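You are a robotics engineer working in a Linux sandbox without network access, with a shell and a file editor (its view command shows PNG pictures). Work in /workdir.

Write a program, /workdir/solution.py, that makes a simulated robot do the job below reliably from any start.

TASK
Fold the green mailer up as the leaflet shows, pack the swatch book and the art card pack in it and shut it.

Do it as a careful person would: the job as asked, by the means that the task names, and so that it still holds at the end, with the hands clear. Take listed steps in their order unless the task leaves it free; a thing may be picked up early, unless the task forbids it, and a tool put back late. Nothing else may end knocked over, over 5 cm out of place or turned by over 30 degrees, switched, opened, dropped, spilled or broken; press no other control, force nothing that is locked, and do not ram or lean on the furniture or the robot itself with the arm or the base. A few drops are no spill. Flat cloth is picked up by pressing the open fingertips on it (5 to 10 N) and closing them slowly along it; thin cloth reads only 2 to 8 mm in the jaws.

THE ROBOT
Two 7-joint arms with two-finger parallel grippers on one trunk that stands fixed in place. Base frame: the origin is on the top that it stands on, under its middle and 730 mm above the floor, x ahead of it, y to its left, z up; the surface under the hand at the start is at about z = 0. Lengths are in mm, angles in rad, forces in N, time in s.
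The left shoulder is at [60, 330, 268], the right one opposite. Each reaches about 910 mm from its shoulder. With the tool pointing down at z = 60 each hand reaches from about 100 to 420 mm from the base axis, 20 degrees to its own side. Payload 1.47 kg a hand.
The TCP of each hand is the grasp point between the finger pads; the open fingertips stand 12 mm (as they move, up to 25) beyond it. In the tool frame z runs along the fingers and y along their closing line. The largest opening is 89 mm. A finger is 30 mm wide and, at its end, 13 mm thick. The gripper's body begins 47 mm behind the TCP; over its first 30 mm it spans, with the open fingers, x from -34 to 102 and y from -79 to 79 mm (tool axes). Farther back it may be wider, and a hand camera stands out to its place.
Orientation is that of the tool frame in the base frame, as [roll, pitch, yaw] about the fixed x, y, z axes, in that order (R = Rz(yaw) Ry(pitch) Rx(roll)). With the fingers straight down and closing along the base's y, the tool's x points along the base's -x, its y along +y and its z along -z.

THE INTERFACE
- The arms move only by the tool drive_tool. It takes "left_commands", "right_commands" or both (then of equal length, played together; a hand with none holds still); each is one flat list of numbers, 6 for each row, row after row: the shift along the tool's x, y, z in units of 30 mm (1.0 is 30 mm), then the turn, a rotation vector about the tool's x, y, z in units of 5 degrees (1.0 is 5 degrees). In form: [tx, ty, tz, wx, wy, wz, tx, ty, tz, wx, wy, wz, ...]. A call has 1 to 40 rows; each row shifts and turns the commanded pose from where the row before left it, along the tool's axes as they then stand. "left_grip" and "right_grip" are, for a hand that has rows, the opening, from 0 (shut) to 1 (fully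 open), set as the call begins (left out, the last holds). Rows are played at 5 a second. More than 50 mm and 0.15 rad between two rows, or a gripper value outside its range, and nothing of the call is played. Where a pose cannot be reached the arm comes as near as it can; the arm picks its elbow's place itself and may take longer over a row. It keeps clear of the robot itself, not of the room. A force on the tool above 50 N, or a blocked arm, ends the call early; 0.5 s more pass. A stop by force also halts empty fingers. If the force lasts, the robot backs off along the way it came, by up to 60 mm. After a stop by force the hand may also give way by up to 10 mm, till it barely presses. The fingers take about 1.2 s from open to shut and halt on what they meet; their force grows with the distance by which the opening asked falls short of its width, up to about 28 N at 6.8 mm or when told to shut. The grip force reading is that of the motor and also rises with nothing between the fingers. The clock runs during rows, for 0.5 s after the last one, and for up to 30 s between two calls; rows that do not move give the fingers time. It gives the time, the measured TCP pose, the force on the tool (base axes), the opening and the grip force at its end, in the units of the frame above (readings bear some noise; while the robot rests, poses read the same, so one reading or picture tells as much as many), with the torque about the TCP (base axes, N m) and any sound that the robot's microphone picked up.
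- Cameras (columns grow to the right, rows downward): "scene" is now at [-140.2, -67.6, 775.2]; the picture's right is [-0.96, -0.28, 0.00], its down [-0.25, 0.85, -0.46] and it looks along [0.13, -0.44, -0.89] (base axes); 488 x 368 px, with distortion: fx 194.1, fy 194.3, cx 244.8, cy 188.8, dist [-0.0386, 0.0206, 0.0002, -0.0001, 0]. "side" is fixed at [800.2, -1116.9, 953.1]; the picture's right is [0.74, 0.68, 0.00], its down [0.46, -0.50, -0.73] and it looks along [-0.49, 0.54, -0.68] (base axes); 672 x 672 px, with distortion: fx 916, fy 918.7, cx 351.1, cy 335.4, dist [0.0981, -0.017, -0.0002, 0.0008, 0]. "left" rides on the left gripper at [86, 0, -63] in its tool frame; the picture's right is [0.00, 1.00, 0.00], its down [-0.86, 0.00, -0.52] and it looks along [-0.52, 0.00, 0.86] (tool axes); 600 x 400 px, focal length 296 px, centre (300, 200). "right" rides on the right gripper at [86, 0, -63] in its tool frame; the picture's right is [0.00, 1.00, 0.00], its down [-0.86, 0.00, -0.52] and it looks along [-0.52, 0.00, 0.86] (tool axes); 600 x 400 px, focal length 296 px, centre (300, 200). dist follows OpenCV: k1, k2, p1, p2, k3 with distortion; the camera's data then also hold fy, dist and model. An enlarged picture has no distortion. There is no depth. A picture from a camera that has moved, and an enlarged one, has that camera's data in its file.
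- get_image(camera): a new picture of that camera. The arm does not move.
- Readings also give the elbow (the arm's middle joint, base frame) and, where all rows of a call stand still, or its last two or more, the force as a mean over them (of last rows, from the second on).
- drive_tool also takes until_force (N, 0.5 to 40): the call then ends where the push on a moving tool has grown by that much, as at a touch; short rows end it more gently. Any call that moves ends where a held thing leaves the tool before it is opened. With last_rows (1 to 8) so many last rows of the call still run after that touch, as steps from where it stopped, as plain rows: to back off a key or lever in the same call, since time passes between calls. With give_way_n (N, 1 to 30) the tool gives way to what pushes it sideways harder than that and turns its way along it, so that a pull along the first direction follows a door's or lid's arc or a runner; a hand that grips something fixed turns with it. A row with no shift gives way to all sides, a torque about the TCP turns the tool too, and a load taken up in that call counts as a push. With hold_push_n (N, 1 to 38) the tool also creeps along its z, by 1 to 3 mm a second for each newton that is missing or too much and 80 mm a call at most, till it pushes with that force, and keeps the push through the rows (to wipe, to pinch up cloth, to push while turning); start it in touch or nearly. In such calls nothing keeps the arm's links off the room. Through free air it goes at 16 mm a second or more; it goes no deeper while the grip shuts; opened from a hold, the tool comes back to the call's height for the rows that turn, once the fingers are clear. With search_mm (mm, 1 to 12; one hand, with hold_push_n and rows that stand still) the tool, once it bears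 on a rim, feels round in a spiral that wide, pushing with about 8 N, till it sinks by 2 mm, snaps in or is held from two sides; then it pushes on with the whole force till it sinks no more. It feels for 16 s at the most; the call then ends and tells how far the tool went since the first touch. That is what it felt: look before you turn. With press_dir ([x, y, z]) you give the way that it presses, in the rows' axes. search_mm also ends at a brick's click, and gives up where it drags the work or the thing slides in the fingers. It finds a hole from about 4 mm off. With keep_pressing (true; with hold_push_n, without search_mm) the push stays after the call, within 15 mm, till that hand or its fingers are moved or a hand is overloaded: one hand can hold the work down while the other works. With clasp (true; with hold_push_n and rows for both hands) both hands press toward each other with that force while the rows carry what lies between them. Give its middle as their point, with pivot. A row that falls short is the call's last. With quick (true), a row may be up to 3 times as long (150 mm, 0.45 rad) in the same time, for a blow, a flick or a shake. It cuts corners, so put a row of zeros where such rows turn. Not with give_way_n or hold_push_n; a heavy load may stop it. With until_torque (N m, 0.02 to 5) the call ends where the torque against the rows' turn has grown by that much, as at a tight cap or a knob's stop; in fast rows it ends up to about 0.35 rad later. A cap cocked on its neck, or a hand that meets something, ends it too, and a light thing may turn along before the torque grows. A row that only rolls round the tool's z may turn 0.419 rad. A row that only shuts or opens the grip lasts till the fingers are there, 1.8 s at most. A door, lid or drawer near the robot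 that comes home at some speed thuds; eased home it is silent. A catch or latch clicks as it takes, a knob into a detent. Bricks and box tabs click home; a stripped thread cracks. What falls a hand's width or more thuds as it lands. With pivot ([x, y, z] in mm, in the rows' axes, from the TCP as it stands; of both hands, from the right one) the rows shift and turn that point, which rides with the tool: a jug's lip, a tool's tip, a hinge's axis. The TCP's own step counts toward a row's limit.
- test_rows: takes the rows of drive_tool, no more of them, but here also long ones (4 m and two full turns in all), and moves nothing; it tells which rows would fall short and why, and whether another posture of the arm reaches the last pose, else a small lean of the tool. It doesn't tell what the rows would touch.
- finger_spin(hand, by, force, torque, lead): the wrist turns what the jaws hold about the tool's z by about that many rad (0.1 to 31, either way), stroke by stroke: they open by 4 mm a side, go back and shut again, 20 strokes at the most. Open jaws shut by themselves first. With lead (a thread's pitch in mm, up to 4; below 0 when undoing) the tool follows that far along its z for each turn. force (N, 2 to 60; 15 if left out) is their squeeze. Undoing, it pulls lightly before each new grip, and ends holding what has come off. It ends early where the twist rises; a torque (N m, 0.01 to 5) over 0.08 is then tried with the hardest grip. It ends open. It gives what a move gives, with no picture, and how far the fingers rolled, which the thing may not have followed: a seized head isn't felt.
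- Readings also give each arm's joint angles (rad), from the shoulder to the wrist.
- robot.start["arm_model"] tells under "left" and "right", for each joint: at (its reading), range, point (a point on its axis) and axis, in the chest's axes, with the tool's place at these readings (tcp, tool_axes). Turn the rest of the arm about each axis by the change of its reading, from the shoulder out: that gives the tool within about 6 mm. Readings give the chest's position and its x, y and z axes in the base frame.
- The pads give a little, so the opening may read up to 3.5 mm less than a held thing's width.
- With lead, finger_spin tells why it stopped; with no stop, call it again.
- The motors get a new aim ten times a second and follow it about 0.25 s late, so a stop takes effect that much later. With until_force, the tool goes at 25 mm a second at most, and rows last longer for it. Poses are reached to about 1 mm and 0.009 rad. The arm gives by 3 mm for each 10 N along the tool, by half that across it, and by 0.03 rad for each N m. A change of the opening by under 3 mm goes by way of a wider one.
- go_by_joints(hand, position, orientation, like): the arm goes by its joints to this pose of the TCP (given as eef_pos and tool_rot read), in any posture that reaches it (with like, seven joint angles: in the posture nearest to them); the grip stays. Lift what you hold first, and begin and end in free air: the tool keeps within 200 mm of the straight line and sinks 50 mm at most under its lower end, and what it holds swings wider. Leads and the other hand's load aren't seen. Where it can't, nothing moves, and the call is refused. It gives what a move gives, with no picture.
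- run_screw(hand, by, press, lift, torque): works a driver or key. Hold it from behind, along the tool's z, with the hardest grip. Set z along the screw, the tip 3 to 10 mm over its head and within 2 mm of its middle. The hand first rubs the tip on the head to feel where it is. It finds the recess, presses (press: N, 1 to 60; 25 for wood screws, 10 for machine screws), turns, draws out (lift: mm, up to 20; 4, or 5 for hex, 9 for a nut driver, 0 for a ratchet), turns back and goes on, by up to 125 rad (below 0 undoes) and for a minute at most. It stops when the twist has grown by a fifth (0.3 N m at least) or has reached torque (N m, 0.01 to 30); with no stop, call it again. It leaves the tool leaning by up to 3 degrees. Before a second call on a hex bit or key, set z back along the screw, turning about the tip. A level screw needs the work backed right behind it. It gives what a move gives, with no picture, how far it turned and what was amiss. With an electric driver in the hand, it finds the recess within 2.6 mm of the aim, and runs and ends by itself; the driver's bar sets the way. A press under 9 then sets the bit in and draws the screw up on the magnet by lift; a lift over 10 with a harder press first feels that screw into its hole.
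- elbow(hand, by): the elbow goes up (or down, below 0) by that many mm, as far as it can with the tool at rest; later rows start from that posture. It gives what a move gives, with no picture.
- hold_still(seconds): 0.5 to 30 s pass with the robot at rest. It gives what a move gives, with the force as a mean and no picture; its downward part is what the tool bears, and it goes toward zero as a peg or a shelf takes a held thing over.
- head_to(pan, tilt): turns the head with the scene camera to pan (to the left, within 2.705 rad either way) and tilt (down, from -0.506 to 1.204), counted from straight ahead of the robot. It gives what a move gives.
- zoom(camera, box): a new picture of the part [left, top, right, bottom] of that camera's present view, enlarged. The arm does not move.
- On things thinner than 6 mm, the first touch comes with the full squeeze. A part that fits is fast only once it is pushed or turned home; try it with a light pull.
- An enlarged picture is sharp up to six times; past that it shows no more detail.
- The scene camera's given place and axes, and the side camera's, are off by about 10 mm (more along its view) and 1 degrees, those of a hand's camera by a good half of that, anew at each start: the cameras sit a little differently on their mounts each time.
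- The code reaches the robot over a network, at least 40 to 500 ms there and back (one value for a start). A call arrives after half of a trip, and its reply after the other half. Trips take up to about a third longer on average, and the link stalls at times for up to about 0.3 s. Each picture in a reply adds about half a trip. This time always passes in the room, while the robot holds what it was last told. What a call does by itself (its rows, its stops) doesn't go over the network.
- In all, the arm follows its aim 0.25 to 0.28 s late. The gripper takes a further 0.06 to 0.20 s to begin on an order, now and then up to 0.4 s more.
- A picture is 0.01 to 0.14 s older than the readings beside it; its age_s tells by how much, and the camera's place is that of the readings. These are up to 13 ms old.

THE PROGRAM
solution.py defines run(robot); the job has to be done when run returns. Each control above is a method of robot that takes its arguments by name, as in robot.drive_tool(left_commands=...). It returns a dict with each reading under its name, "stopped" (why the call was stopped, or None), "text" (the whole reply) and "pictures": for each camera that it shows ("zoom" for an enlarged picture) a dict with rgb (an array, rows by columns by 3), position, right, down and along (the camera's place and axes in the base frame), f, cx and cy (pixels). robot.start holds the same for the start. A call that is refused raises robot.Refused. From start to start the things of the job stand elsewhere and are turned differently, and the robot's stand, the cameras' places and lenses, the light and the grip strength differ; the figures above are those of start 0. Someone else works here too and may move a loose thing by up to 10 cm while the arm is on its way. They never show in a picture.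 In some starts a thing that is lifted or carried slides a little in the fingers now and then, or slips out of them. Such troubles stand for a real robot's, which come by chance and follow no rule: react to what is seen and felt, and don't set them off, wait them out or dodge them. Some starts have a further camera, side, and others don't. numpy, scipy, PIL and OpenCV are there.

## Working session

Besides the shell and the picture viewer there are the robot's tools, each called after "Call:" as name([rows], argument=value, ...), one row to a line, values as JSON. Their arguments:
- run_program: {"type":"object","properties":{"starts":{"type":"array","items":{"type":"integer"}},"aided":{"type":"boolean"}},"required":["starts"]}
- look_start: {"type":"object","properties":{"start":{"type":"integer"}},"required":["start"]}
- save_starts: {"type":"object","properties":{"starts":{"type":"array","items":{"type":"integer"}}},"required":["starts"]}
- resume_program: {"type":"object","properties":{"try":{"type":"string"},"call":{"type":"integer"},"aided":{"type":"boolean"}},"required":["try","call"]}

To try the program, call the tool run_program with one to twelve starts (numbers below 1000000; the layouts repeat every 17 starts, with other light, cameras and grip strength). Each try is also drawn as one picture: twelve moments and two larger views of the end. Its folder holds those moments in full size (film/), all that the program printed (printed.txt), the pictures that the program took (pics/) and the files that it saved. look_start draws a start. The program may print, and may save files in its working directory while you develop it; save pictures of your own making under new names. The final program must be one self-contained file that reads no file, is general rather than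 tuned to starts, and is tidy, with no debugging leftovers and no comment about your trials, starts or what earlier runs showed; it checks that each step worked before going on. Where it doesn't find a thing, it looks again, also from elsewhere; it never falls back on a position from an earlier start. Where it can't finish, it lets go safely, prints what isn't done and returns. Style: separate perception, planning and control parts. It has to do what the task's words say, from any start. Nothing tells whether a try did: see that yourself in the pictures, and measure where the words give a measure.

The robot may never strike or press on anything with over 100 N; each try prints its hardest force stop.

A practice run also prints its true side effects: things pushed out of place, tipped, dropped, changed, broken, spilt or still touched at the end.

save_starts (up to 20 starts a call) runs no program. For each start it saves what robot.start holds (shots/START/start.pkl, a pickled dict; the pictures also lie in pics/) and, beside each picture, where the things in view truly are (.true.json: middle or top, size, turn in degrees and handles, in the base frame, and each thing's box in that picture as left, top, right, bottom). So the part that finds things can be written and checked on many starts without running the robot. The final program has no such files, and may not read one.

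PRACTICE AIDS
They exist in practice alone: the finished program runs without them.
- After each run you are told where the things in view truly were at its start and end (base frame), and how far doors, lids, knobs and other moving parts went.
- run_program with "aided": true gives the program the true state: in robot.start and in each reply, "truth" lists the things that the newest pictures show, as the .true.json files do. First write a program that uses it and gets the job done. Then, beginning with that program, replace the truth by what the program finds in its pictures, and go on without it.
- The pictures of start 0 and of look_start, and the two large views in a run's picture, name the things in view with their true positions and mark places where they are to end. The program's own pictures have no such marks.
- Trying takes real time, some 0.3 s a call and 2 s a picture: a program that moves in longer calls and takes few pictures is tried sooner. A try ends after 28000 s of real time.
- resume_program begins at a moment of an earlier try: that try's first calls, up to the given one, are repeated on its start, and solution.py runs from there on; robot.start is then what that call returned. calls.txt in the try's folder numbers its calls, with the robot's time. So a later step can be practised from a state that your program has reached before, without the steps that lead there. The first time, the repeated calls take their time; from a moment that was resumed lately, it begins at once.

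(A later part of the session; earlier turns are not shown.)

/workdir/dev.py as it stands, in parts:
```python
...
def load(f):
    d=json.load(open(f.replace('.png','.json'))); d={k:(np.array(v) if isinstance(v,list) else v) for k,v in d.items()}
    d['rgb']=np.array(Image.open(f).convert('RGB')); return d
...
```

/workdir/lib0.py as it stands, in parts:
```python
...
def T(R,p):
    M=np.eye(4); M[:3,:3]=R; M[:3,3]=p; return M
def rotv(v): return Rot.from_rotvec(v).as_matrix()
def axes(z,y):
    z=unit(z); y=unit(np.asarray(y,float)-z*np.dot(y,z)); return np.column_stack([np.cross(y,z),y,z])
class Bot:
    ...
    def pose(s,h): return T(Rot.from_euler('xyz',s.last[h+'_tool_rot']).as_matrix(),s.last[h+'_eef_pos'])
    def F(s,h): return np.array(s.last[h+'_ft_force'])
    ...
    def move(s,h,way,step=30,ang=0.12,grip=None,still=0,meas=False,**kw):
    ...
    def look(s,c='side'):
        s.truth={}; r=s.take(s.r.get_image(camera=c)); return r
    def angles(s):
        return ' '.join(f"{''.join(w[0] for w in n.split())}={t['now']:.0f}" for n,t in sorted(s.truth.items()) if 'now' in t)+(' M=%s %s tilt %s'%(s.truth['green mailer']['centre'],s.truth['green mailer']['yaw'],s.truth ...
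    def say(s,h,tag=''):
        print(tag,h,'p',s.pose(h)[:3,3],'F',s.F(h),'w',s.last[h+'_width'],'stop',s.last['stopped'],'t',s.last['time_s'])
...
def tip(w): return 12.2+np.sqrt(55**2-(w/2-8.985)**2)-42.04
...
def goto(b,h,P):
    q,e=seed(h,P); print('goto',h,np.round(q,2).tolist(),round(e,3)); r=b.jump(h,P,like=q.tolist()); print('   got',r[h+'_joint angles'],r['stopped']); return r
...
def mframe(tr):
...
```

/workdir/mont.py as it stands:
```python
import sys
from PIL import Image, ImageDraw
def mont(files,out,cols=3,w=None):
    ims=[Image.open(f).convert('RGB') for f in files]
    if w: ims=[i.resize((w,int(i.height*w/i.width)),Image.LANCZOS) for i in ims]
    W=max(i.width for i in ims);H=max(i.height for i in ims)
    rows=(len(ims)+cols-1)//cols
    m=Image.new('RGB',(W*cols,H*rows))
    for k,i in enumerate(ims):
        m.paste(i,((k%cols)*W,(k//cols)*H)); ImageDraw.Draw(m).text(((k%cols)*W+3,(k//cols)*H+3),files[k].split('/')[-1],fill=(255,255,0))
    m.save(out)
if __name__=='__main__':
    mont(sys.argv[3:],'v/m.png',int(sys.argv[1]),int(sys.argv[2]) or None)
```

View /workdir/v/m.png

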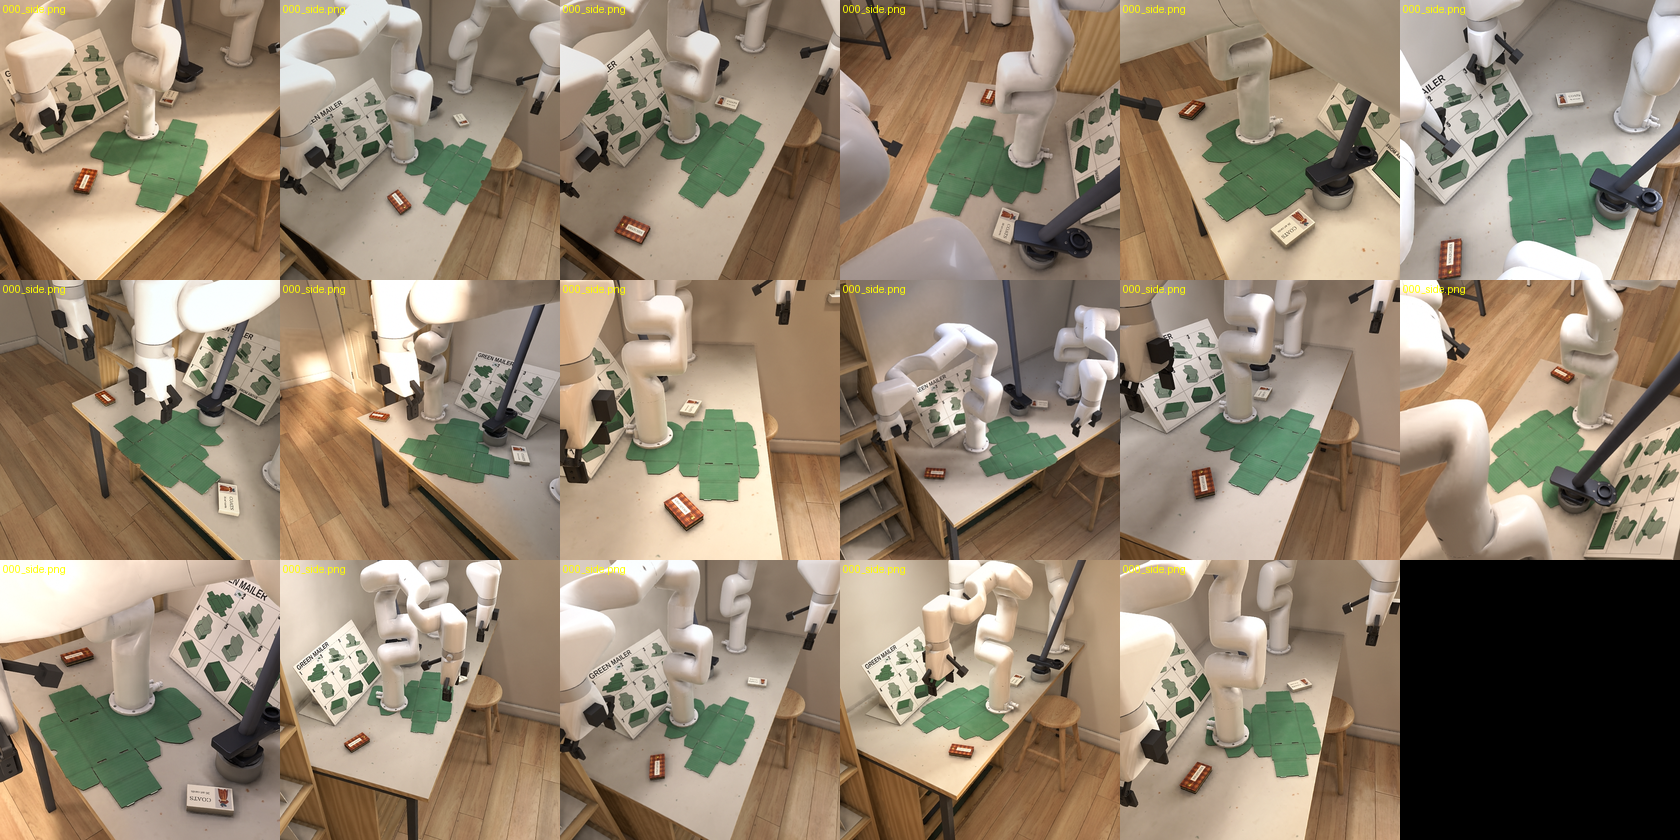

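```bash
cd /workdir && python3 - <<'E'
import json
d=json.load(open('shots/6/pics/000_scene.true.json'))
L=d if isinstance(d,list) else d.get('things',d)
for t in L[:5]: print(t)
print([t['name'] for t in L])
E
python3 mont.py 3 560 shots/5/pics/000_scene.png shots/12/pics/000_scene.png shots/15/pics/000_scene.png shots/4/pics/000_scene.png shots/6/pics/000_scene.png shots/10/pics/000_scene.png
```

```text
{'name': 'green mailer', 'centre': [265.0, -9.0, 2.0], 'size': [176.0, 108.0, 3.0], 'yaw': 92.0, 'tilt': 0, 'foot_top_z': [0.0, 3.0], 'box': [203, 169, 250, 200]}
{'name': 'swatch book', 'centre': [246.0, -392.0, 9.0], 'size': [92.0, 52.0, 18.0], 'yaw': 88.0, 'tilt': 0, 'foot_top_z': [0.0, 18.0], 'box': [302, 164, 325, 179]}
{'name': 'green mailer inside', 'top': [261.0, -9.0, 3.0], 'size': [132.0, 81.0], 'yaw': 92.0}
{'name': 'art card pack', 'centre': [262.0, 266.0, 9.0], 'size': [92.0, 54.0, 17.0], 'yaw': 38.0, 'tilt': 0, 'foot_top_z': [0.0, 17.0], 'box': [148, 185, 174, 209]}
{'name': 'green mailer right front ear', 'centre': [344.0, 104.0, 2.0], 'handles': [[339.0, 122.0, 2.0]], 'moves': 'turns', 'axis': [1.0, 0.04, 0.0], 'pivot': [347.0, 80.0, 2.0], 'now': -0.0, 'shut_open': [90.0, 0.0], 'box': [192, 166, 204, 180]}
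['green mailer', 'swatch book', 'green mailer inside', 'art card pack', 'green mailer right front ear', 'green mailer front wall', 'green mailer right outer wall', 'green mailer right wall top', 'green mailer right inner wall', 'green mailer left front ear', 'green mailer left inner wall', 'green mailer right back ear', 'green mailer left wall top', 'green mailer back wall', 'green mailer left outer wall', 'green mailer left back ear']
```

View /workdir/v/m.png

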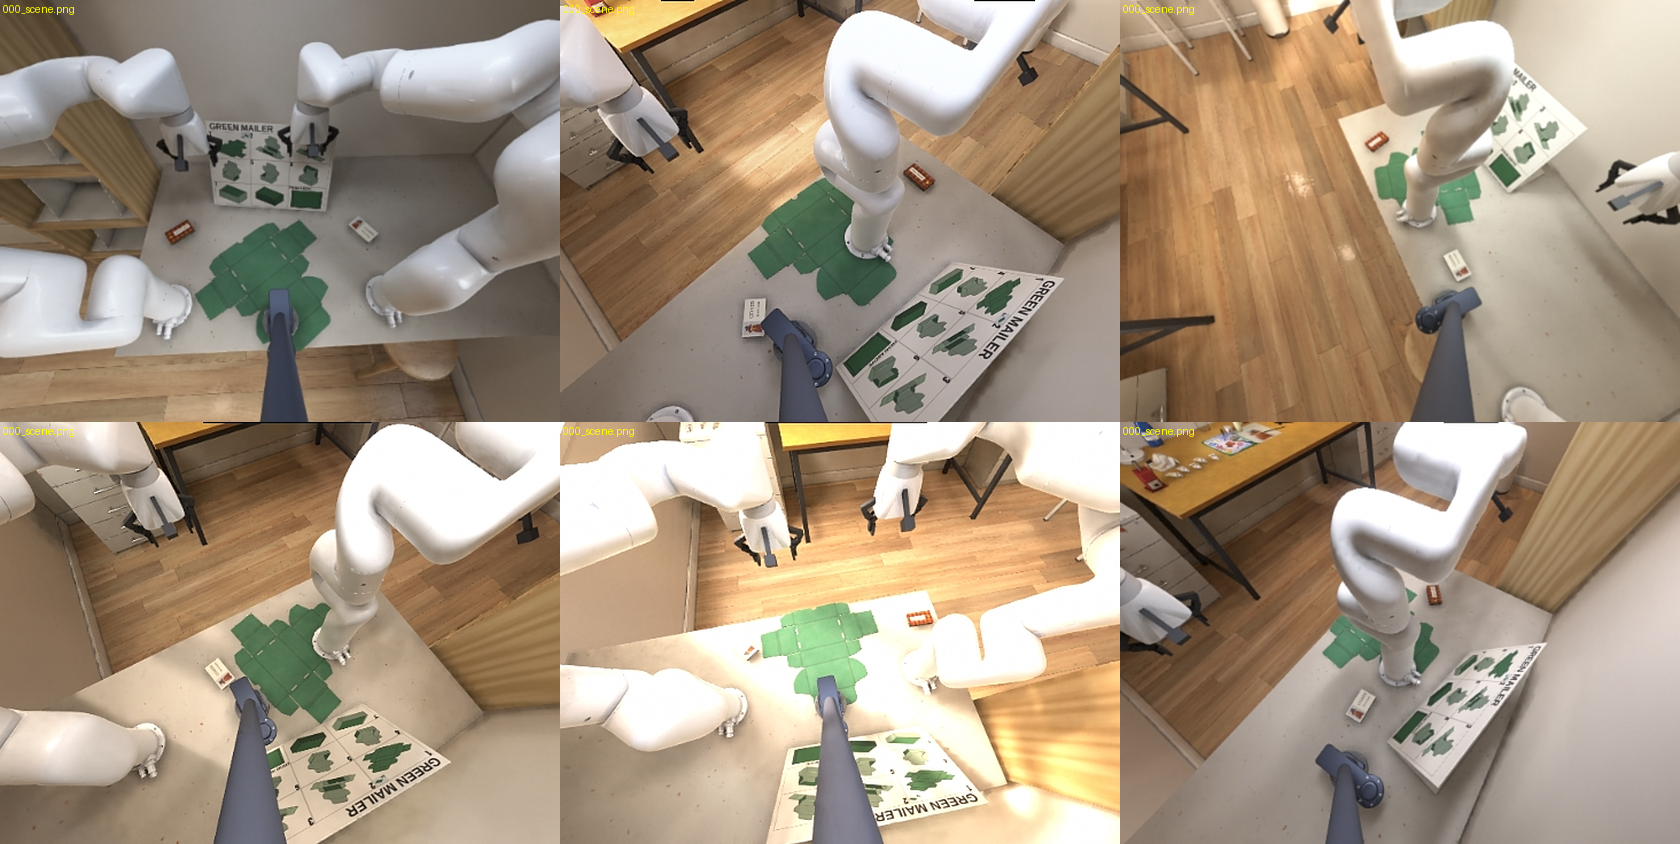

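```bash
cd /workdir && cat > exp.py <<'E'
def run(robot):
    b=Bot(robot)
    X=np.array([1.,0,0]);Y=np.array([0,1.,0])
    goto(b,'right',T(axes(-Z,Y),[400,-300,250]))
    h='left'
    goto(b,h,T(axes(-Z,Y),[300,60,120]))
    def cen():
        b.look('left'); M=mframe(b.truth); return M
    def trial(tag,w,R,N,d,step=10):
        M=cen(); c=M[:3,3]
        P=T(R,c+Z*3-R[:,2]*tip(w))
        up=P.copy(); up[2,3]+=25
        b.move(h,up,grip=w/88.9,still=3)
        dn=P.copy(); dn[2,3]-=30
        b.move(h,dn,step=3,until_force=3)
        Q=b.pose(h); Q[:3,3]+=d
        b.move(h,Q,step=step,meas=True,hold_push_n=N,press_dir=(R.T@-Z).tolist()); F=b.F(h); w2=b.last[h+'_width']
        e=b.pose(h)[:3,3]-c
        Q=b.pose(h); Q[2,3]+=70; b.move(h,Q,meas=True)
        M2=cen(); print(tag,'N',N,'F',F,'w',w2,'hand',e,'blank',M2[:3,3]-c,b.truth['green mailer']['yaw'])
    V=axes(-Z,Y)
    trial('shut',0,V,4,Y*60)
    trial('shut',0,V,12,-Y*60)
    trial('shut x',0,V,6,X*40)
    trial('shut -x',0,V,6,-X*40,step=3)
    trial('w20',20,V,6,Y*60)
    trial('w60',60,V,6,-Y*60)
    trial('shut tiltx',0,rotv(X*0.3)@V,6,Y*60)
    trial('shut tilty',0,rotv(-Y*0.3)@V,6,-Y*60)
E
cat lib0.py exp.py > solution.py
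```

```text
(no output)
```

Call:
run_program(starts=[6], aided=true)

```text
start 6: the program ran to its end; ended at 73 s after 50 calls; force stops 1, the hardest at 50 N; side effects: none; picture: runs/015_start6/film.png
truly, at the start (base frame, mm): green mailer middle [265.0, -9.0, 2.0], turned 92.0 degrees; swatch book middle [246.0, -392.0, 9.0], turned 88.0 degrees; green mailer inside top [261.0, -9.0, 3.0], turned 92.0 degrees; art card pack middle [262.0, 266.0, 9.0], turned 38.0 degrees; green mailer right front ear middle [344.0, 104.0, 2.0], turned to -0.0 degrees (shut 90.0, open 0.0); green mailer front wall middle [349.0, -5.0, 2.0], turned to -0.0 degrees (shut 90.0, open 0.0); green mailer right outer wall middle [260.0, 110.0, 2.0], turned to -0.0 degrees (shut 90.0, open 0.0); green mailer right wall top middle [259.0, 144.0, 2.0], turned to 0.0 degrees (shut 90.0, open 0.0); green mailer right inner wall middle [257.0, 177.0, 2.0], turned to 0.0 degrees (shut 90.0, open 0.0); green mailer left front ear middle [353.0, -114.0, 2.0], turned to -0.0 degrees (shut 90.0, open 0.0); green mailer left inner wall middle [273.0, -195.0, 2.0], turned to 0.0 degrees (shut 90.0, open 0.0); green mailer right back ear middle [178.0, 96.0, 2.0], turned to 0.0 degrees (shut 90.0, open 0.0); green mailer left wall top middle [272.0, -161.0, 2.0], turned to 0.0 degrees (shut 90.0, open 0.0); green mailer back wall middle [181.0, -12.0, 2.0], turned to -0.0 degrees (shut 90.0, open 0.0); green mailer left outer wall middle [271.0, -128.0, 2.0], turned to -0.0 degrees (shut 90.0, open 0.0); green mailer left back ear middle [187.0, -121.0, 2.0], turned to 0.0 degrees (shut 90.0, open 0.0)
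truly, at the end (base frame, mm): green mailer middle [276.0, -18.0, 2.0], turned 93.0 degrees; swatch book middle [246.0, -392.0, 9.0], turned 88.0 degrees; green mailer inside top [272.0, -18.0, 3.0], turned 93.0 degrees; art card pack middle [263.0, 278.0, 9.0], turned 32.0 degrees; green mailer back wall middle [192.0, -22.0, 2.0], turned to 0.0 degrees (shut 90.0, open 0.0); green mailer left outer wall middle [282.0, -137.0, 2.0], turned to 0.0 degrees (shut 90.0, open 0.0); green mailer front wall middle [360.0, -14.0, 2.0], turned to 0.1 degrees (shut 90.0, open 0.0); green mailer left back ear middle [198.0, -131.0, 2.0], turned to 0.3 degrees (shut 90.0, open 0.0); green mailer left front ear middle [364.0, -123.0, 2.0], turned to 0.0 degrees (shut 90.0, open 0.0); green mailer left wall top middle [283.0, -171.0, 2.0], turned to 0.0 degrees (shut 90.0, open 0.0); green mailer right outer wall middle [271.0, 101.0, 2.0], turned to 0.1 degrees (shut 90.0, open 0.0); green mailer right back ear middle [188.0, 86.0, 2.0], turned to 0.0 degrees (shut 90.0, open 0.0); green mailer lid middle [109.0, -26.0, 2.0], turned to -0.0 degrees (shut 90.0, open 0.0); green mailer left inner wall middle [285.0, -204.0, 2.0], turned to 0.0 degrees (shut 90.0, open 0.0); green mailer right front ear middle [354.0, 94.0, 2.0], turned to 0.0 degrees (shut 90.0, open 0.0); green mailer left lid wing middle [113.0, -125.0, 2.0], turned to 0.1 degrees (shut 90.0, open 0.0)
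truly, parts that move: green mailer right front ear turns from 90 (shut) to 0 (open) degrees: -0 at the start, -0 to -0 on the way, 0 at the end; green mailer front wall turns from 90 (shut) to 0 (open) degrees: -0 at the start, -0 to 0.1 on the way, 0.1 at the end; green mailer right outer wall turns from 90 (shut) to 0 (open) degrees: -0 at the start, -0 to 0.1 on the way, 0.1 at the end; green mailer right wall top turns from 90 (shut) to 0 (open) degrees: 0 at the start, 0 to 0.1 on the way, 0 at the end; green mailer right inner wall turns from 90 (shut) to 0 (open) degrees: 0 at the start, 0 to 0 on the way, 0 at the end; green mailer left front ear turns from 90 (shut) to 0 (open) degrees: -0 at the start, -0 to -0 on the way, 0 at the end; green mailer left inner wall turns from 90 (shut) to 0 (open) degrees: 0 at the start, 0 to 0 on the way, 0 at the end; green mailer right back ear turns from 90 (shut) to 0 (open) degrees: 0 at the start, 0 to 0 on the way, 0 at the end
goto right [0.17, -0.45, -0.07, 2.41, -0.04, 1.18, -3.0] 0.019
   got [0.218, -0.454, -0.115, 2.41, -0.056, 1.185, -3.009] None
goto left [0.84, -0.19, 0.0, 2.59, 0.0, 0.75, -2.3] 0.0
   got [0.798, -0.192, 0.047, 2.587, 0.012, 0.747, -2.306] None
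shut N 4 F [-1.2 -2.9  5.5] w 0.0 hand [ 1.  59.1 27.5] blank [ 3.  16.7  0. ] 93.0
shut N 12 F [-0.7  0.3  0.5] w 0.0 hand [  1.3 -14.6  27.3] blank [ 0.8 -8.7  0. ] 93.0
shut x N 6 F [-3.2 -0.1  6.3] w 0.0 hand [39.3 -0.  27.3] blank [16.6 -1.6  0. ] 93.0
shut -x N 6 F [3.1 0.  5.6] w 0.0 hand [-40.2   0.2  27.2] blank [-17.1  -3.1   0. ] 93.0
w20 N 6 F [ 0.2 -2.5  6.3] w 20.5 hand [ 0.8 57.5 28.1] blank [ 2.3 18.4  0. ] 94.0
w60 N 6 F [0.1 1.  5. ] w 61.0 hand [  0.6 -59.1  23.8] blank [  0.4 -19.    0. ] 93.0
shut tiltx N 6 F [-0.3 -3.3  6.6] w 0.0 hand [-0.  50.9 27.7] blank [ 2.1 20.7  0. ] 94.0
shut tilty N 6 F [0.  3.  6.2] w 0.0 hand [ -7.4 -57.9  30.4] blank [  2.8 -32.8   0. ] 93.0
```

```bash
cd /workdir && sed -n 1,22p runs/015_start6/calls.txt | cut -c1-260; ls runs/015_start6 runs/015_start6/film
```

```text
1 2.2 s go_by_joints
2 3.9 s go_by_joints
3 4.1 s get_image
4 6.3 s drive_tool
5 9.2 s drive_tool
6 11.1 s drive_tool
7 12.4 s drive_tool
8 12.7 s get_image
9 13.1 s get_image
10 15.1 s drive_tool
11 17.8 s drive_tool
12 19.2 s drive_tool
13 20.5 s drive_tool
14 20.7 s get_image
15 21.1 s get_image
16 22.9 s drive_tool
17 25.8 s drive_tool
18 27.4 s drive_tool
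19 28.7 s drive_tool
20 28.9 s get_image
21 29.3 s get_image
22 31.2 s drive_tool
runs/015_start6:
calls.txt
film
film.png
pics
printed.txt
solution.py

runs/015_start6/film:
00_0s.png
01_6s.png
02_13s.png
03_18s.png
04_26s.png
05_31s.png
06_44s.png
07_50s.png
08_56s.png
09_63s.png
10_70s.png
11_73s.png
```

View /workdir/runs/015_start6/film.png

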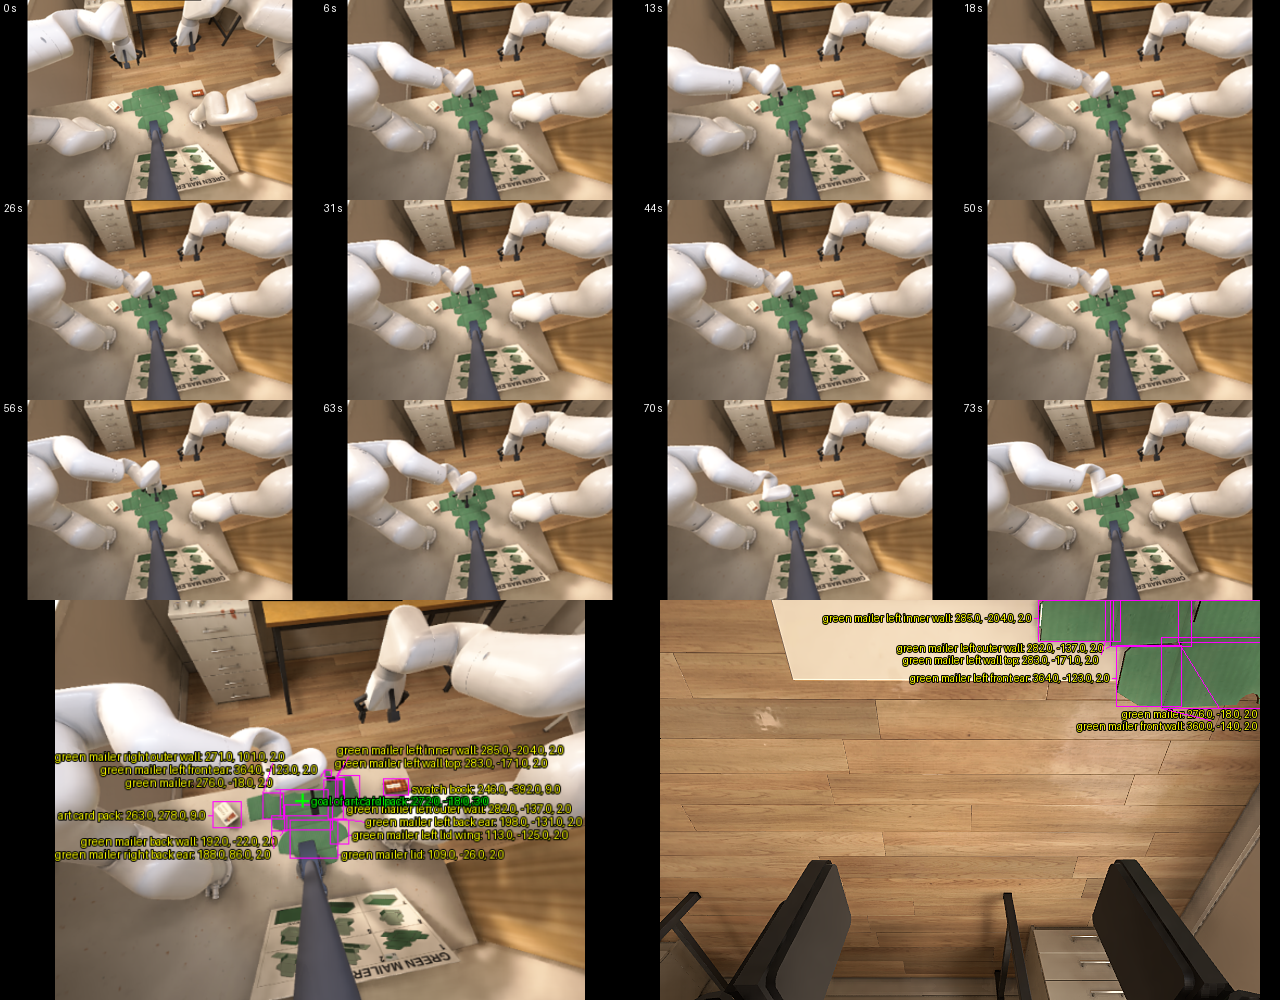

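```bash
cd /workdir && cat > exp.py <<'E'
def run(robot):
    b=Bot(robot)
    X=np.array([1.,0,0]);Y=np.array([0,1.,0])
    h='left'
    print(robot.start['text'][:700])
    R=axes(-Z,Y)
    for N,d in ((12,-60),(12,60),(20,-60),(2,60),(1,-60)):
        Q=b.pose(h); Q[:3,3]+=Y*d
        r=b.move(h,Q,step=10,meas=True,hold_push_n=N,press_dir=(R.T@-Z).tolist()); b.say(h,N); 
        if r['stopped']: print(r['text'][:400]); b.move(h,T(R,b.pose(h)[:3,3]-Z*30),step=3,until_force=3)
        b.look('left'); print(b.truth['green mailer']['centre'])
E
cat lib0.py exp.py > solution.py
```

```text
(no output)
```

Call:
resume_program(try="015_start6", call=11, aided=true)

```text
start 6: the program ran to its end; ended at 30 s after 12 calls; force stops 2, the hardest at 54 N; side effects: none; picture: runs/016_start6/film.png
truly, at the start (base frame, mm): green mailer middle [265.0, -9.0, 2.0], turned 92.0 degrees; swatch book middle [246.0, -392.0, 9.0], turned 88.0 degrees; green mailer inside top [261.0, -9.0, 3.0], turned 92.0 degrees; art card pack middle [262.0, 266.0, 9.0], turned 38.0 degrees; green mailer right front ear middle [344.0, 104.0, 2.0], turned to -0.0 degrees (shut 90.0, open 0.0); green mailer front wall middle [349.0, -5.0, 2.0], turned to -0.0 degrees (shut 90.0, open 0.0); green mailer right outer wall middle [260.0, 110.0, 2.0], turned to -0.0 degrees (shut 90.0, open 0.0); green mailer right wall top middle [259.0, 144.0, 2.0], turned to 0.0 degrees (shut 90.0, open 0.0); green mailer right inner wall middle [257.0, 177.0, 2.0], turned to 0.0 degrees (shut 90.0, open 0.0); green mailer left front ear middle [353.0, -114.0, 2.0], turned to -0.0 degrees (shut 90.0, open 0.0); green mailer left inner wall middle [273.0, -195.0, 2.0], turned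 to 0.0 degrees (shut 90.0, open 0.0); green mailer right back ear middle [178.0, 96.0, 2.0], turned to 0.0 degrees (shut 90.0, open 0.0); green mailer left wall top middle [272.0, -161.0, 2.0], turned to 0.0 degrees (shut 90.0, open 0.0); green mailer back wall middle [181.0, -12.0, 2.0], turned to -0.0 degrees (shut 90.0, open 0.0); green mailer left outer wall middle [271.0, -128.0, 2.0], turned to -0.0 degrees (shut 90.0, open 0.0); green mailer left back ear middle [187.0, -121.0, 2.0], turned to 0.0 degrees (shut 90.0, open 0.0)
truly, at the end (base frame, mm): green mailer middle [276.0, 35.0, 2.0], turned 96.0 degrees; swatch book middle [246.0, -392.0, 9.0], turned 88.0 degrees; green mailer inside top [272.0, 35.0, 3.0], turned 96.0 degrees; art card pack middle [267.0, 295.0, 9.0], turned 23.0 degrees; green mailer back wall middle [192.0, 27.0, 2.0], turned to 0.0 degrees (shut 90.0, open 0.0); green mailer front wall middle [360.0, 44.0, 2.0], turned to 0.0 degrees (shut 90.0, open 0.0); green mailer right outer wall middle [264.0, 154.0, 2.0], turned to 0.0 degrees (shut 90.0, open 0.0); green mailer right back ear middle [182.0, 135.0, 2.0], turned to 0.1 degrees (shut 90.0, open 0.0); green mailer right front ear middle [347.0, 152.0, 2.0], turned to 0.0 degrees (shut 90.0, open 0.0); green mailer left outer wall middle [288.0, -83.0, 2.0], turned to -0.0 degrees (shut 90.0, open 0.0); green mailer right wall top middle [260.0, 187.0, 2.0], turned to 0.1 degrees (shut 90.0, open 0.0); green mailer left back ear middle [204.0, -81.0, 2.0], turned to 0.0 degrees (shut 90.0, open 0.0); green mailer left front ear middle [370.0, -64.0, 2.0], turned to 0.0 degrees (shut 90.0, open 0.0); green mailer left wall top middle [292.0, -117.0, 2.0], turned to -0.0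 degrees (shut 90.0, open 0.0); green mailer lid middle [109.0, 18.0, 2.0], turned to -0.0 degrees (shut 90.0, open 0.0); green mailer right inner wall middle [257.0, 220.0, 2.0], turned to 0.1 degrees (shut 90.0, open 0.0)
truly, parts that move: green mailer right front ear turns from 90 (shut) to 0 (open) degrees: -0 at the start, -0 to -0 on the way, 0 at the end; green mailer front wall turns from 90 (shut) to 0 (open) degrees: -0 at the start, -0 to 0.2 on the way, 0 at the end; green mailer right outer wall turns from 90 (shut) to 0 (open) degrees: -0 at the start, -0 to 0.4 on the way, 0 at the end; green mailer right wall top turns from 90 (shut) to 0 (open) degrees: 0 at the start, 0 to 0.1 on the way, 0.1 at the end; green mailer right inner wall turns from 90 (shut) to 0 (open) degrees: 0 at the start, 0 to 0.1 on the way, 0.1 at the end; green mailer left front ear turns from 90 (shut) to 0 (open) degrees: -0 at the start, -0 to -0 on the way, 0 at the end; green mailer left inner wall turns from 90 (shut) to 0 (open) degrees: 0 at the start, 0 to 0 on the way, 0 at the end; green mailer right back ear turns from 90 (shut) to 0 (open) degrees: 0 at the start, 0 to 0.1 on the way, 0.1 at the end
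time_s: 17.7
left_eef_pos: [268.2, 8.6, 27.4]
left_tool_rot: [3.138, 0.0, -3.14]
left_ft_force: [0.8, 0.4, 0.5]
left_moment: [0.02, 0.0, -0.01]
left_width: 0.1
left_finger_force: 21.9
left_joint angles: [0.819, 0.138, 0.171, 2.566, -0.059, 0.443, -2.1]
left_elbow: [116.3, 256.4, 551.8]
right_eef_pos: [400.3, -300.3, 249.8]
right_tool_rot: [-3.139, 0.0, -3.139]
right_ft_force: [-0.6, 0.7, -0.4]
right_moment: [0.03, -0.03, 0.01]
right_width: 88.5
right_finger_force: 0.0
right_joint angles: [0.22, -0.456, -0.115, 2.41, -0.056, 1.185, -3.007]
right_elbow: [-18.4, -352.5, 553.2]
left joints allow a turn about the tool's z of: [1.047, -5.934]
chest position: [0.0, 0.1, 268.0]
chest axes: [[1.0, 0.
12 left p [269.   -0.4  27.3] F [-0.1  0.   1.6] w 0.1 stop stopped in row 3 (left hand): the force on the tool passed its limit at 50 N (the readings are from after the stop); the commanded pose is now the measured one t 18.9
time_s: 18.9
left_eef_pos: [269.0, -0.4, 27.3]
left_tool_rot: [3.138, 0.0, -3.141]
left_ft_force: [-0.1, 0.0, 1.6]
left_moment: [0.02, -0.01, -0.02]
left_width: 0.1
left_finger_force: 20.1
left_joint angles: [0.826, 0.159, 0.175, 2.536, -0.066, 0.454, -2.086]
left_elbow: [116.5, 253.1, 549.7]
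right_eef_pos: [400.3, -300.4, 249.8]
right_tool_rot: [-3.139, 0.0, -3.139]
right_ft_force: [0.3, -0.2, 0.
[269.0, 5.0, 2.0]
12 left p [271.9  55.   27.3] F [-0.3 -4.3  9.7] w 0.1 stop None t 22.6
[272.0, 31.0, 2.0]
20 left p [273.1  48.4  27.6] F [-0.7  0.1  1.3] w 0.1 stop stopped in row 3 (left hand): the force on the tool passed its limit at 54 N (the readings are from after the stop); the commanded pose is now the measured one t 24.1
time_s: 24.1
left_eef_pos: [273.1, 48.4, 27.6]
left_tool_rot: [3.14, 0.002, -3.138]
left_ft_force: [-0.7, 0.1, 1.3]
left_moment: [0.02, 0.01, -0.02]
left_width: 0.1
left_finger_force: 22.1
left_joint angles: [0.752, 0.059, 0.166, 2.674, -0.031, 0.41, -2.19]
left_elbow: [102.7, 277.3, 560.0]
right_eef_pos: [400.3, -300.5, 249.8]
right_tool_rot: [-3.139, 0.0, -3.139]
right_ft_force: [-0.2, 0.1, 0.9]
[273.0, 27.0, 2.0]
2 left p [273.2 107.9  27.3] F [ 0.  -1.3  3. ] w 0.1 stop None t 27.6
[276.0, 40.0, 2.0]
1 left p [273.   48.3  28.2] F [ 0.4  0.7 -0.2] w 0.1 stop None t 29.9
[276.0, 35.0, 2.0]
```

```bash
cd /workdir
cat > lib1.py <<'E'
X=np.array([1.,0,0]);Y=np.array([0,1.,0])
def sh(P,d):
    Q=P.copy(); Q[:3,3]+=d; return Q
def place(R,p,feat): return T(R,np.asarray(p,float)-R@np.asarray(feat,float))
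def lean(u,beta,cam=1,side=0):
    """tool x = cam*u, top leaning toward u by beta, and toward cross(Z,u) by side"""
    b=np.radians(beta); z=-Z*np.cos(b)-u*np.sin(b); x=cam*(u*np.cos(b)-Z*np.sin(b))
    return rotv(-u*np.radians(side))@np.column_stack([x,np.cross(z,x),z])
def touch(b,h,d,f=3,step=3):
    r=b.move(h,sh(b.cmd[h],d),step=step,until_force=f); b.cmd[h]=b.pose(h); return r
def hold(b,h,p,R,N=28,jump=True,high=60):
    P=place(R,p,[0,0,24.4])
    if jump: goto(b,h,sh(P,Z*high)); 
    b.move(h,sh(P,Z*14),grip=0,still=2); touch(b,h,-Z*25)
    b.move(h,sh(b.cmd[h],-Z*N*0.3),step=3)
    for i in range(2):
        e=N-b.F(h)[2]
        if abs(e)>4: b.move(h,sh(b.cmd[h],-Z*e*0.25),step=3)
    b.say(h,'hold')
def ang(b,cam='side'):
    b.look(cam); print('   ',b.angles())
def ang2(b):
    t={}
    for c in('side','scene','left','right'):
        b.look(c); t.update(b.truth)
    b.truth=t; print('   ',b.angles())
E
cat > exp.py <<'E'
def run(robot):
    b=Bot(robot)
    goto(b,'right',T(lean(X,0),[400,-200,200]))
    ang2(b); M=mframe(b.truth); W=lambda x,y,z=0:(M@[x,y,z,1])[:3]
    u=-M[:3,1]
    hold(b,'left',W(-10,25,3),lean(-u,25),28)
    h='right'; H=W(-40,-54); R=lean(u,0); ft=[-16,0,24.4]
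    P=place(R,H+u*70,ft)
    b.move(h,sh(P,Z*60),grip=0); b.move(h,sh(P,Z*10)); touch(b,h,-Z*20,2); b.say(h,'table')
    touch(b,h,-u*25,12,step=2); b.say(h,'edge'); b.say('left')
    P=b.cmd[h]; F=b.F(h)@u
    P=sh(P,-u*2.0); b.move(h,P); b.say(h,'pre')
    arc=lambda a: sh(P,-u*60*(1-np.cos(np.radians(a)))+Z*60*np.sin(np.radians(a)))
    b.move(h,[arc(a) for a in range(5,41,5)]); b.say(h,'40'); ang(b)
E
cat lib0.py lib1.py exp.py > solution.py
```

```text
(no output)
```

Call:
run_program(starts=[6], aided=true)

```text
start 6: the program ran to its end; ended at 26 s after 17 calls; force stops 0; side effects: mailer is still touched; mailer front is still touched; picture: runs/017_start6/film.png
truly, at the start (base frame, mm): green mailer middle [265.0, -9.0, 2.0], turned 92.0 degrees; swatch book middle [246.0, -392.0, 9.0], turned 88.0 degrees; green mailer inside top [261.0, -9.0, 3.0], turned 92.0 degrees; art card pack middle [262.0, 266.0, 9.0], turned 38.0 degrees; green mailer right front ear middle [344.0, 104.0, 2.0], turned to -0.0 degrees (shut 90.0, open 0.0); green mailer front wall middle [349.0, -5.0, 2.0], turned to -0.0 degrees (shut 90.0, open 0.0); green mailer right outer wall middle [260.0, 110.0, 2.0], turned to -0.0 degrees (shut 90.0, open 0.0); green mailer right wall top middle [259.0, 144.0, 2.0], turned to 0.0 degrees (shut 90.0, open 0.0); green mailer right inner wall middle [257.0, 177.0, 2.0], turned to 0.0 degrees (shut 90.0, open 0.0); green mailer left front ear middle [353.0, -114.0, 2.0], turned to -0.0 degrees (shut 90.0, open 0.0); green mailer left inner wall middle [273.0, -195.0, 2.0], turned to 0.0 degrees (shut 90.0, open 0.0); green mailer right back ear middle [178.0, 96.0, 2.0], turned to 0.0 degrees (shut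 90.0, open 0.0); green mailer left wall top middle [272.0, -161.0, 2.0], turned to 0.0 degrees (shut 90.0, open 0.0); green mailer back wall middle [181.0, -12.0, 2.0], turned to -0.0 degrees (shut 90.0, open 0.0); green mailer left outer wall middle [271.0, -128.0, 2.0], turned to -0.0 degrees (shut 90.0, open 0.0); green mailer left back ear middle [187.0, -121.0, 2.0], turned to 0.0 degrees (shut 90.0, open 0.0)
truly, at the end (base frame, mm): green mailer middle [259.0, -11.0, 8.0], turned 92.0 degrees; swatch book middle [246.0, -392.0, 9.0], turned 88.0 degrees; green mailer inside top [255.0, -11.0, 9.0], turned 92.0 degrees; art card pack middle [262.0, 266.0, 9.0], turned 38.0 degrees; green mailer back wall middle [175.0, -14.0, 2.0], turned to 7.0 degrees (shut 90.0, open 0.0); green mailer front wall middle [341.0, -8.0, 24.0], turned to 9.9 degrees (shut 90.0, open 0.0); green mailer left front ear middle [344.0, -117.0, 23.0], turned to 0.0 degrees (shut 90.0, open 0.0); green mailer left back ear middle [180.0, -123.0, 2.0], turned to 0.0 degrees (shut 90.0, open 0.0); green mailer left outer wall middle [263.0, -130.0, 9.0], turned to 0.8 degrees (shut 90.0, open 0.0); green mailer right back ear middle [173.0, 95.0, 2.0], turned to 0.0 degrees (shut 90.0, open 0.0); green mailer right outer wall middle [255.0, 108.0, 9.0], turned to 0.8 degrees (shut 90.0, open 0.0); green mailer lid middle [92.0, -17.0, 2.0], turned to 0.0 degrees (shut 90.0, open 0.0); green mailer left wall top middle [264.0, -164.0, 9.0], turned to -0.0 degrees (shut 90.0, open 0.0); green mailer right front ear middle [337.0, 100.0, 23.0], turned to -0.0 degrees (shut 90.0, open 0.0); green mailer left lid wing middle [95.0, -116.0, 2.0], turned to 0.0 degrees (shut 90.0, open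 0.0); green mailer right wall top middle [254.0, 142.0, 9.0], turned to -0.0 degrees (shut 90.0, open 0.0)
truly, parts that move: green mailer right front ear turns from 90 (shut) to 0 (open) degrees: -0 at the start, -0 to -0 on the way, -0 at the end; green mailer front wall turns from 90 (shut) to 0 (open) degrees: -0 at the start, -0 to 9.9 on the way, 9.9 at the end; green mailer right outer wall turns from 90 (shut) to 0 (open) degrees: -0 at the start, -0 to 0.8 on the way, 0.8 at the end; green mailer right wall top turns from 90 (shut) to 0 (open) degrees: 0 at the start, 0 to 0 on the way, -0 at the end; green mailer right inner wall turns from 90 (shut) to 0 (open) degrees: 0 at the start, 0 to 0 on the way, 0 at the end; green mailer left front ear turns from 90 (shut) to 0 (open) degrees: -0 at the start, -0 to -0 on the way, 0 at the end; green mailer left inner wall turns from 90 (shut) to 0 (open) degrees: 0 at the start, 0 to 0 on the way, 0 at the end; green mailer right back ear turns from 90 (shut) to 0 (open) degrees: 0 at the start, 0 to 0 on the way, 0 at the end
goto right [0.37, -0.32, -0.0, 2.45, -0.0, 1.01, 0.37] 0.0
   got [0.374, -0.328, -0.007, 2.456, -0.005, 1.011, 0.372] None
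    bw=-0 fw=-0 lbe=0 lfe=-0 liw=0 low=-0 lwt=0 rbe=0 rfe=-0 riw=0 row=-0 rwt=0 M=[265.0, -9.0, 2.0] 92.0 tilt 0
goto left [1.27, -0.03, 0.0, 2.59, -0.78, 0.62, -1.18] 0.0
   got [0.993, -0.037, 0.274, 2.59, -0.777, 0.613, -1.182] None
hold left p [230.1 -20.   30.8] F [-3.  10.5 26.3] w 0.0 stop None t 13.8
table right p [406.3 -42.8  13.3] F [ 0.7 -0.6  0. ] w 0.0 stop None t 19.3
edge right p [396.5 -43.4  15.1] F [-0.1  0.1  0.2] w 0.0 stop stopped in row 11 (right hand): the force on the tool changed by as much as was asked; the commanded pose now lies on the row's line, as far along as the tool got t 22.2
 left p [229.6 -21.1  31.2] F [-1.   0.7  2.1] w 0.0 stop stopped in row 11 (right hand): the force on the tool changed by as much as was asked; the commanded pose now lies on the row's line, as far along as the tool got t 22.2
pre right p [395.3 -43.6  13.9] F [-0.1 -0.8  0.1] w 0.0 stop None t 23.2
40 right p [386.9 -44.4  54.8] F [10.4 -2.  -0.8] w 0.0 stop None t 25.6
    bw=7 fw=10 lbe=0 lfe=0 llw=0 low=1 lwt=-0 l=0 rbe=0 rfe=-0 row=1 rwt=-0 M=[259.0, -11.0, 8.0] 92.0 tilt 7
```

```bash
cd /workdir
python3 - <<'E'
s=open('/workdir/lib1.py').read()
a=s.index('def hold('); e=s.index('def ang(')
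s=s[:a]+'''def hold(b,h,p,R,N=28,jump=True,high=60):
    P=place(R,p,[0,0,24.4])
    if jump: goto(b,h,sh(P,Z*high))
    b.move(h,sh(P,Z*14),grip=0,still=2); touch(b,h,-Z*25)
    b.move(h,sh(b.cmd[h],-Z*N*0.25),step=3)
    b.move(h,[b.cmd[h]],still=4,hold_push_n=N,keep_pressing=True,press_dir=(R.T@-Z).tolist())
    b.say(h,'hold')
def unhold(b,h,up=60):
    b.move(h,sh(b.pose(h),Z*up),meas=True)
def drag(b,h,goal,R):
    for i in range(6):
        b.look(h); M=mframe(b.truth); d=np.r_[goal,0]-M[:3,3]
        if np.linalg.norm(d)<4: break
        s=d/0.42; s*=min(1,150/np.linalg.norm(s))
        P=place(R,M[:3,3]+3*Z-(s-d)/2,[0,0,24.4])
        b.move(h,sh(P,Z*12),grip=0); touch(b,h,-Z*25); b.move(h,sh(b.cmd[h],-Z*2)); b.move(h,sh(b.cmd[h],s),step=12); b.move(h,sh(b.cmd[h],Z*70))
    print('dragged',i,M[:3,3])
'''+s[e:]
open('/workdir/lib1.py','w').write(s)
E
cat > exp.py <<'E'
def run(robot):
    b=Bot(robot)
    goto(b,'right',T(lean(X,0,-1),[400,-250,200]))
    goto(b,'left',T(lean(X,0),[290,0,120]))
    drag(b,'left',[228,-15],lean(X,0))
    ang2(b); M=mframe(b.truth); W=lambda x,y,z=0:(M@[x,y,z,1])[:3]
    u=-M[:3,1]
    hold(b,'left',W(5,22,3),lean(-u,25),28)
    h='right'; H=W(-40,-54); R=lean(u,0,-1); ft=[16,0,24.4]
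    P=place(R,H+u*66,ft)
    goto(b,h,sh(P,Z*60+u*20)); b.move(h,sh(P,Z*10),grip=0,still=3); touch(b,h,-Z*13,2); b.say(h,'table')
    touch(b,h,-u*25,8,step=2); b.say(h,'edge'); b.say('left')
    P=b.cmd[h]; F=b.F(h)@u
    P=sh(P,-u*1.0); b.move(h,P); b.say(h,'pre')
    arc=lambda a: sh(P,-u*60*(1-np.cos(np.radians(a)))+Z*60*np.sin(np.radians(a)))
    b.move(h,[arc(a) for a in range(5,41,5)]); b.say(h,'40'); b.say('left'); ang(b)
E
cat lib0.py lib1.py exp.py > solution.py
```

```text
(no output)
```

Call:
run_program(starts=[6], aided=true)

```text
start 6: the program ran to its end; ended at 46 s after 31 calls; force stops 0; side effects: mailer is still touched; picture: runs/018_start6/film.png
truly, at the start (base frame, mm): green mailer middle [265.0, -9.0, 2.0], turned 92.0 degrees; swatch book middle [246.0, -392.0, 9.0], turned 88.0 degrees; green mailer inside top [261.0, -9.0, 3.0], turned 92.0 degrees; art card pack middle [262.0, 266.0, 9.0], turned 38.0 degrees; green mailer right front ear middle [344.0, 104.0, 2.0], turned to -0.0 degrees (shut 90.0, open 0.0); green mailer front wall middle [349.0, -5.0, 2.0], turned to -0.0 degrees (shut 90.0, open 0.0); green mailer right outer wall middle [260.0, 110.0, 2.0], turned to -0.0 degrees (shut 90.0, open 0.0); green mailer right wall top middle [259.0, 144.0, 2.0], turned to 0.0 degrees (shut 90.0, open 0.0); green mailer right inner wall middle [257.0, 177.0, 2.0], turned to 0.0 degrees (shut 90.0, open 0.0); green mailer left front ear middle [353.0, -114.0, 2.0], turned to -0.0 degrees (shut 90.0, open 0.0); green mailer left inner wall middle [273.0, -195.0, 2.0], turned to 0.0 degrees (shut 90.0, open 0.0); green mailer right back ear middle [178.0, 96.0, 2.0], turned to 0.0 degrees (shut 90.0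, open 0.0); green mailer left wall top middle [272.0, -161.0, 2.0], turned to 0.0 degrees (shut 90.0, open 0.0); green mailer back wall middle [181.0, -12.0, 2.0], turned to -0.0 degrees (shut 90.0, open 0.0); green mailer left outer wall middle [271.0, -128.0, 2.0], turned to -0.0 degrees (shut 90.0, open 0.0); green mailer left back ear middle [187.0, -121.0, 2.0], turned to 0.0 degrees (shut 90.0, open 0.0)
truly, at the end (base frame, mm): green mailer middle [229.0, -17.0, 2.0], turned 93.0 degrees; swatch book middle [246.0, -392.0, 9.0], turned 88.0 degrees; green mailer inside top [225.0, -17.0, 3.0], turned 93.0 degrees; art card pack middle [262.0, 266.0, 9.0], turned 38.0 degrees; green mailer back wall middle [144.0, -21.0, 2.0], turned to 0.0 degrees (shut 90.0, open 0.0); green mailer front wall middle [313.0, -13.0, 2.0], turned to 0.8 degrees (shut 90.0, open 0.0); green mailer left front ear middle [317.0, -122.0, 2.0], turned to 0.0 degrees (shut 90.0, open 0.0); green mailer right back ear middle [141.0, 88.0, 2.0], turned to 0.0 degrees (shut 90.0, open 0.0); green mailer right outer wall middle [223.0, 102.0, 2.0], turned to 0.0 degrees (shut 90.0, open 0.0); green mailer left back ear middle [150.0, -129.0, 2.0], turned to 0.0 degrees (shut 90.0, open 0.0); green mailer left outer wall middle [234.0, -136.0, 2.0], turned to 0.0 degrees (shut 90.0, open 0.0); green mailer lid middle [61.0, -24.0, 2.0], turned to -0.0 degrees (shut 90.0, open 0.0); green mailer right wall top middle [222.0, 136.0, 2.0], turned to -0.0 degrees (shut 90.0, open 0.0); green mailer right front ear middle [307.0, 95.0, 2.0], turned to 0.0 degrees (shut 90.0, open 0.0); green mailer left wall top middle [235.0, -170.0, 2.0], turned to 0.0 degrees (shut 90.0, open 0.0); green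 mailer right lid wing middle [57.0, 75.0, 2.0], turned to 0.1 degrees (shut 90.0, open 0.0)
truly, parts that move: green mailer right front ear turns from 90 (shut) to 0 (open) degrees: -0 at the start, -0 to -0 on the way, 0 at the end; green mailer front wall turns from 90 (shut) to 0 (open) degrees: -0 at the start, -0 to 0.8 on the way, 0.8 at the end; green mailer right outer wall turns from 90 (shut) to 0 (open) degrees: -0 at the start, -0 to -0 on the way, 0 at the end; green mailer right wall top turns from 90 (shut) to 0 (open) degrees: 0 at the start, 0 to 0 on the way, -0 at the end; green mailer right inner wall turns from 90 (shut) to 0 (open) degrees: 0 at the start, 0 to 0 on the way, -0 at the end; green mailer left front ear turns from 90 (shut) to 0 (open) degrees: -0 at the start, -0 to -0 on the way, 0 at the end; green mailer left inner wall turns from 90 (shut) to 0 (open) degrees: 0 at the start, 0 to 0 on the way, 0 at the end; green mailer right back ear turns from 90 (shut) to 0 (open) degrees: 0 at the start, 0 to 0 on the way, 0 at the end
goto right [0.23, -0.38, -0.0, 2.5, -0.0, 1.02, -2.91] 0.0
   got [0.251, -0.38, -0.021, 2.501, -0.007, 1.018, -2.904] None
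goto left [0.96, -0.06, -0.0, 2.45, -0.0, 0.75, 0.96] 0.0
   got [0.815, -0.058, 0.147, 2.445, 0.01, 0.756, 0.953] None
dragged 2 [228.2 -15.9   0. ]
    bw=0 fw=0 lbe=0 lfe=0 low=0 lwt=0 l=0 rbe=0 rfe=0 riw=-0 row=0 rwt=-0 M=[228.0, -16.0, 2.0] 93.0 tilt 0
goto left [1.36, -0.08, 0.0, 2.63, -0.75, 0.66, -1.12] 0.0
   got [1.285, -0.08, 0.079, 2.632, -0.742, 0.656, -1.122] None
hold left p [195.2 -13.6  30.8] F [-2.9  9.4 28.8] w 0.0 stop None t 34.6
goto right [0.71, 0.1, 0.0, 2.38, -0.0, 0.66, -2.47] 0.0
   got [0.733, 0.108, -0.021, 2.37, 0.003, 0.668, -2.475] None
table right p [366.5 -51.8  24.3] F [0.4 1.4 0.5] w 0.0 stop stopped in row 5 (right hand): the force on the tool changed by as much as was asked; the commanded pose now lies on the row's line, as far along as the tool got t 39.9
edge right p [360.1 -51.2  24.6] F [ 0.5 -0.4  1.1] w 0.0 stop stopped in row 7 (right hand): the force on the tool changed by as much as was asked; the commanded pose now lies on the row's line, as far along as the tool got t 42.0
 left p [195.3 -14.   30.8] F [-2.2  9.5 28.1] w 0.0 stop stopped in row 7 (right hand): the force on the tool changed by as much as was asked; the commanded pose now lies on the row's line, as far along as the tool got t 42.0
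pre right p [360.1 -51.   24.6] F [ 3.4 -0.2  2.5] w 0.0 stop None t 42.9
40 right p [344.3 -50.4  61.6] F [ 0.7  0.  -0.8] w 0.0 stop None t 45.3
 left p [195.3 -14.1  30.6] F [-1.6  8.5 28. ] w 0.0 stop None t 45.3
    bw=0 fw=1 lbe=0 lfe=0 low=0 lwt=0 l=-0 rbe=0 rfe=0 rlw=0 row=0 rwt=-0 M=[229.0, -17.0, 2.0] 93.0 tilt 0
```

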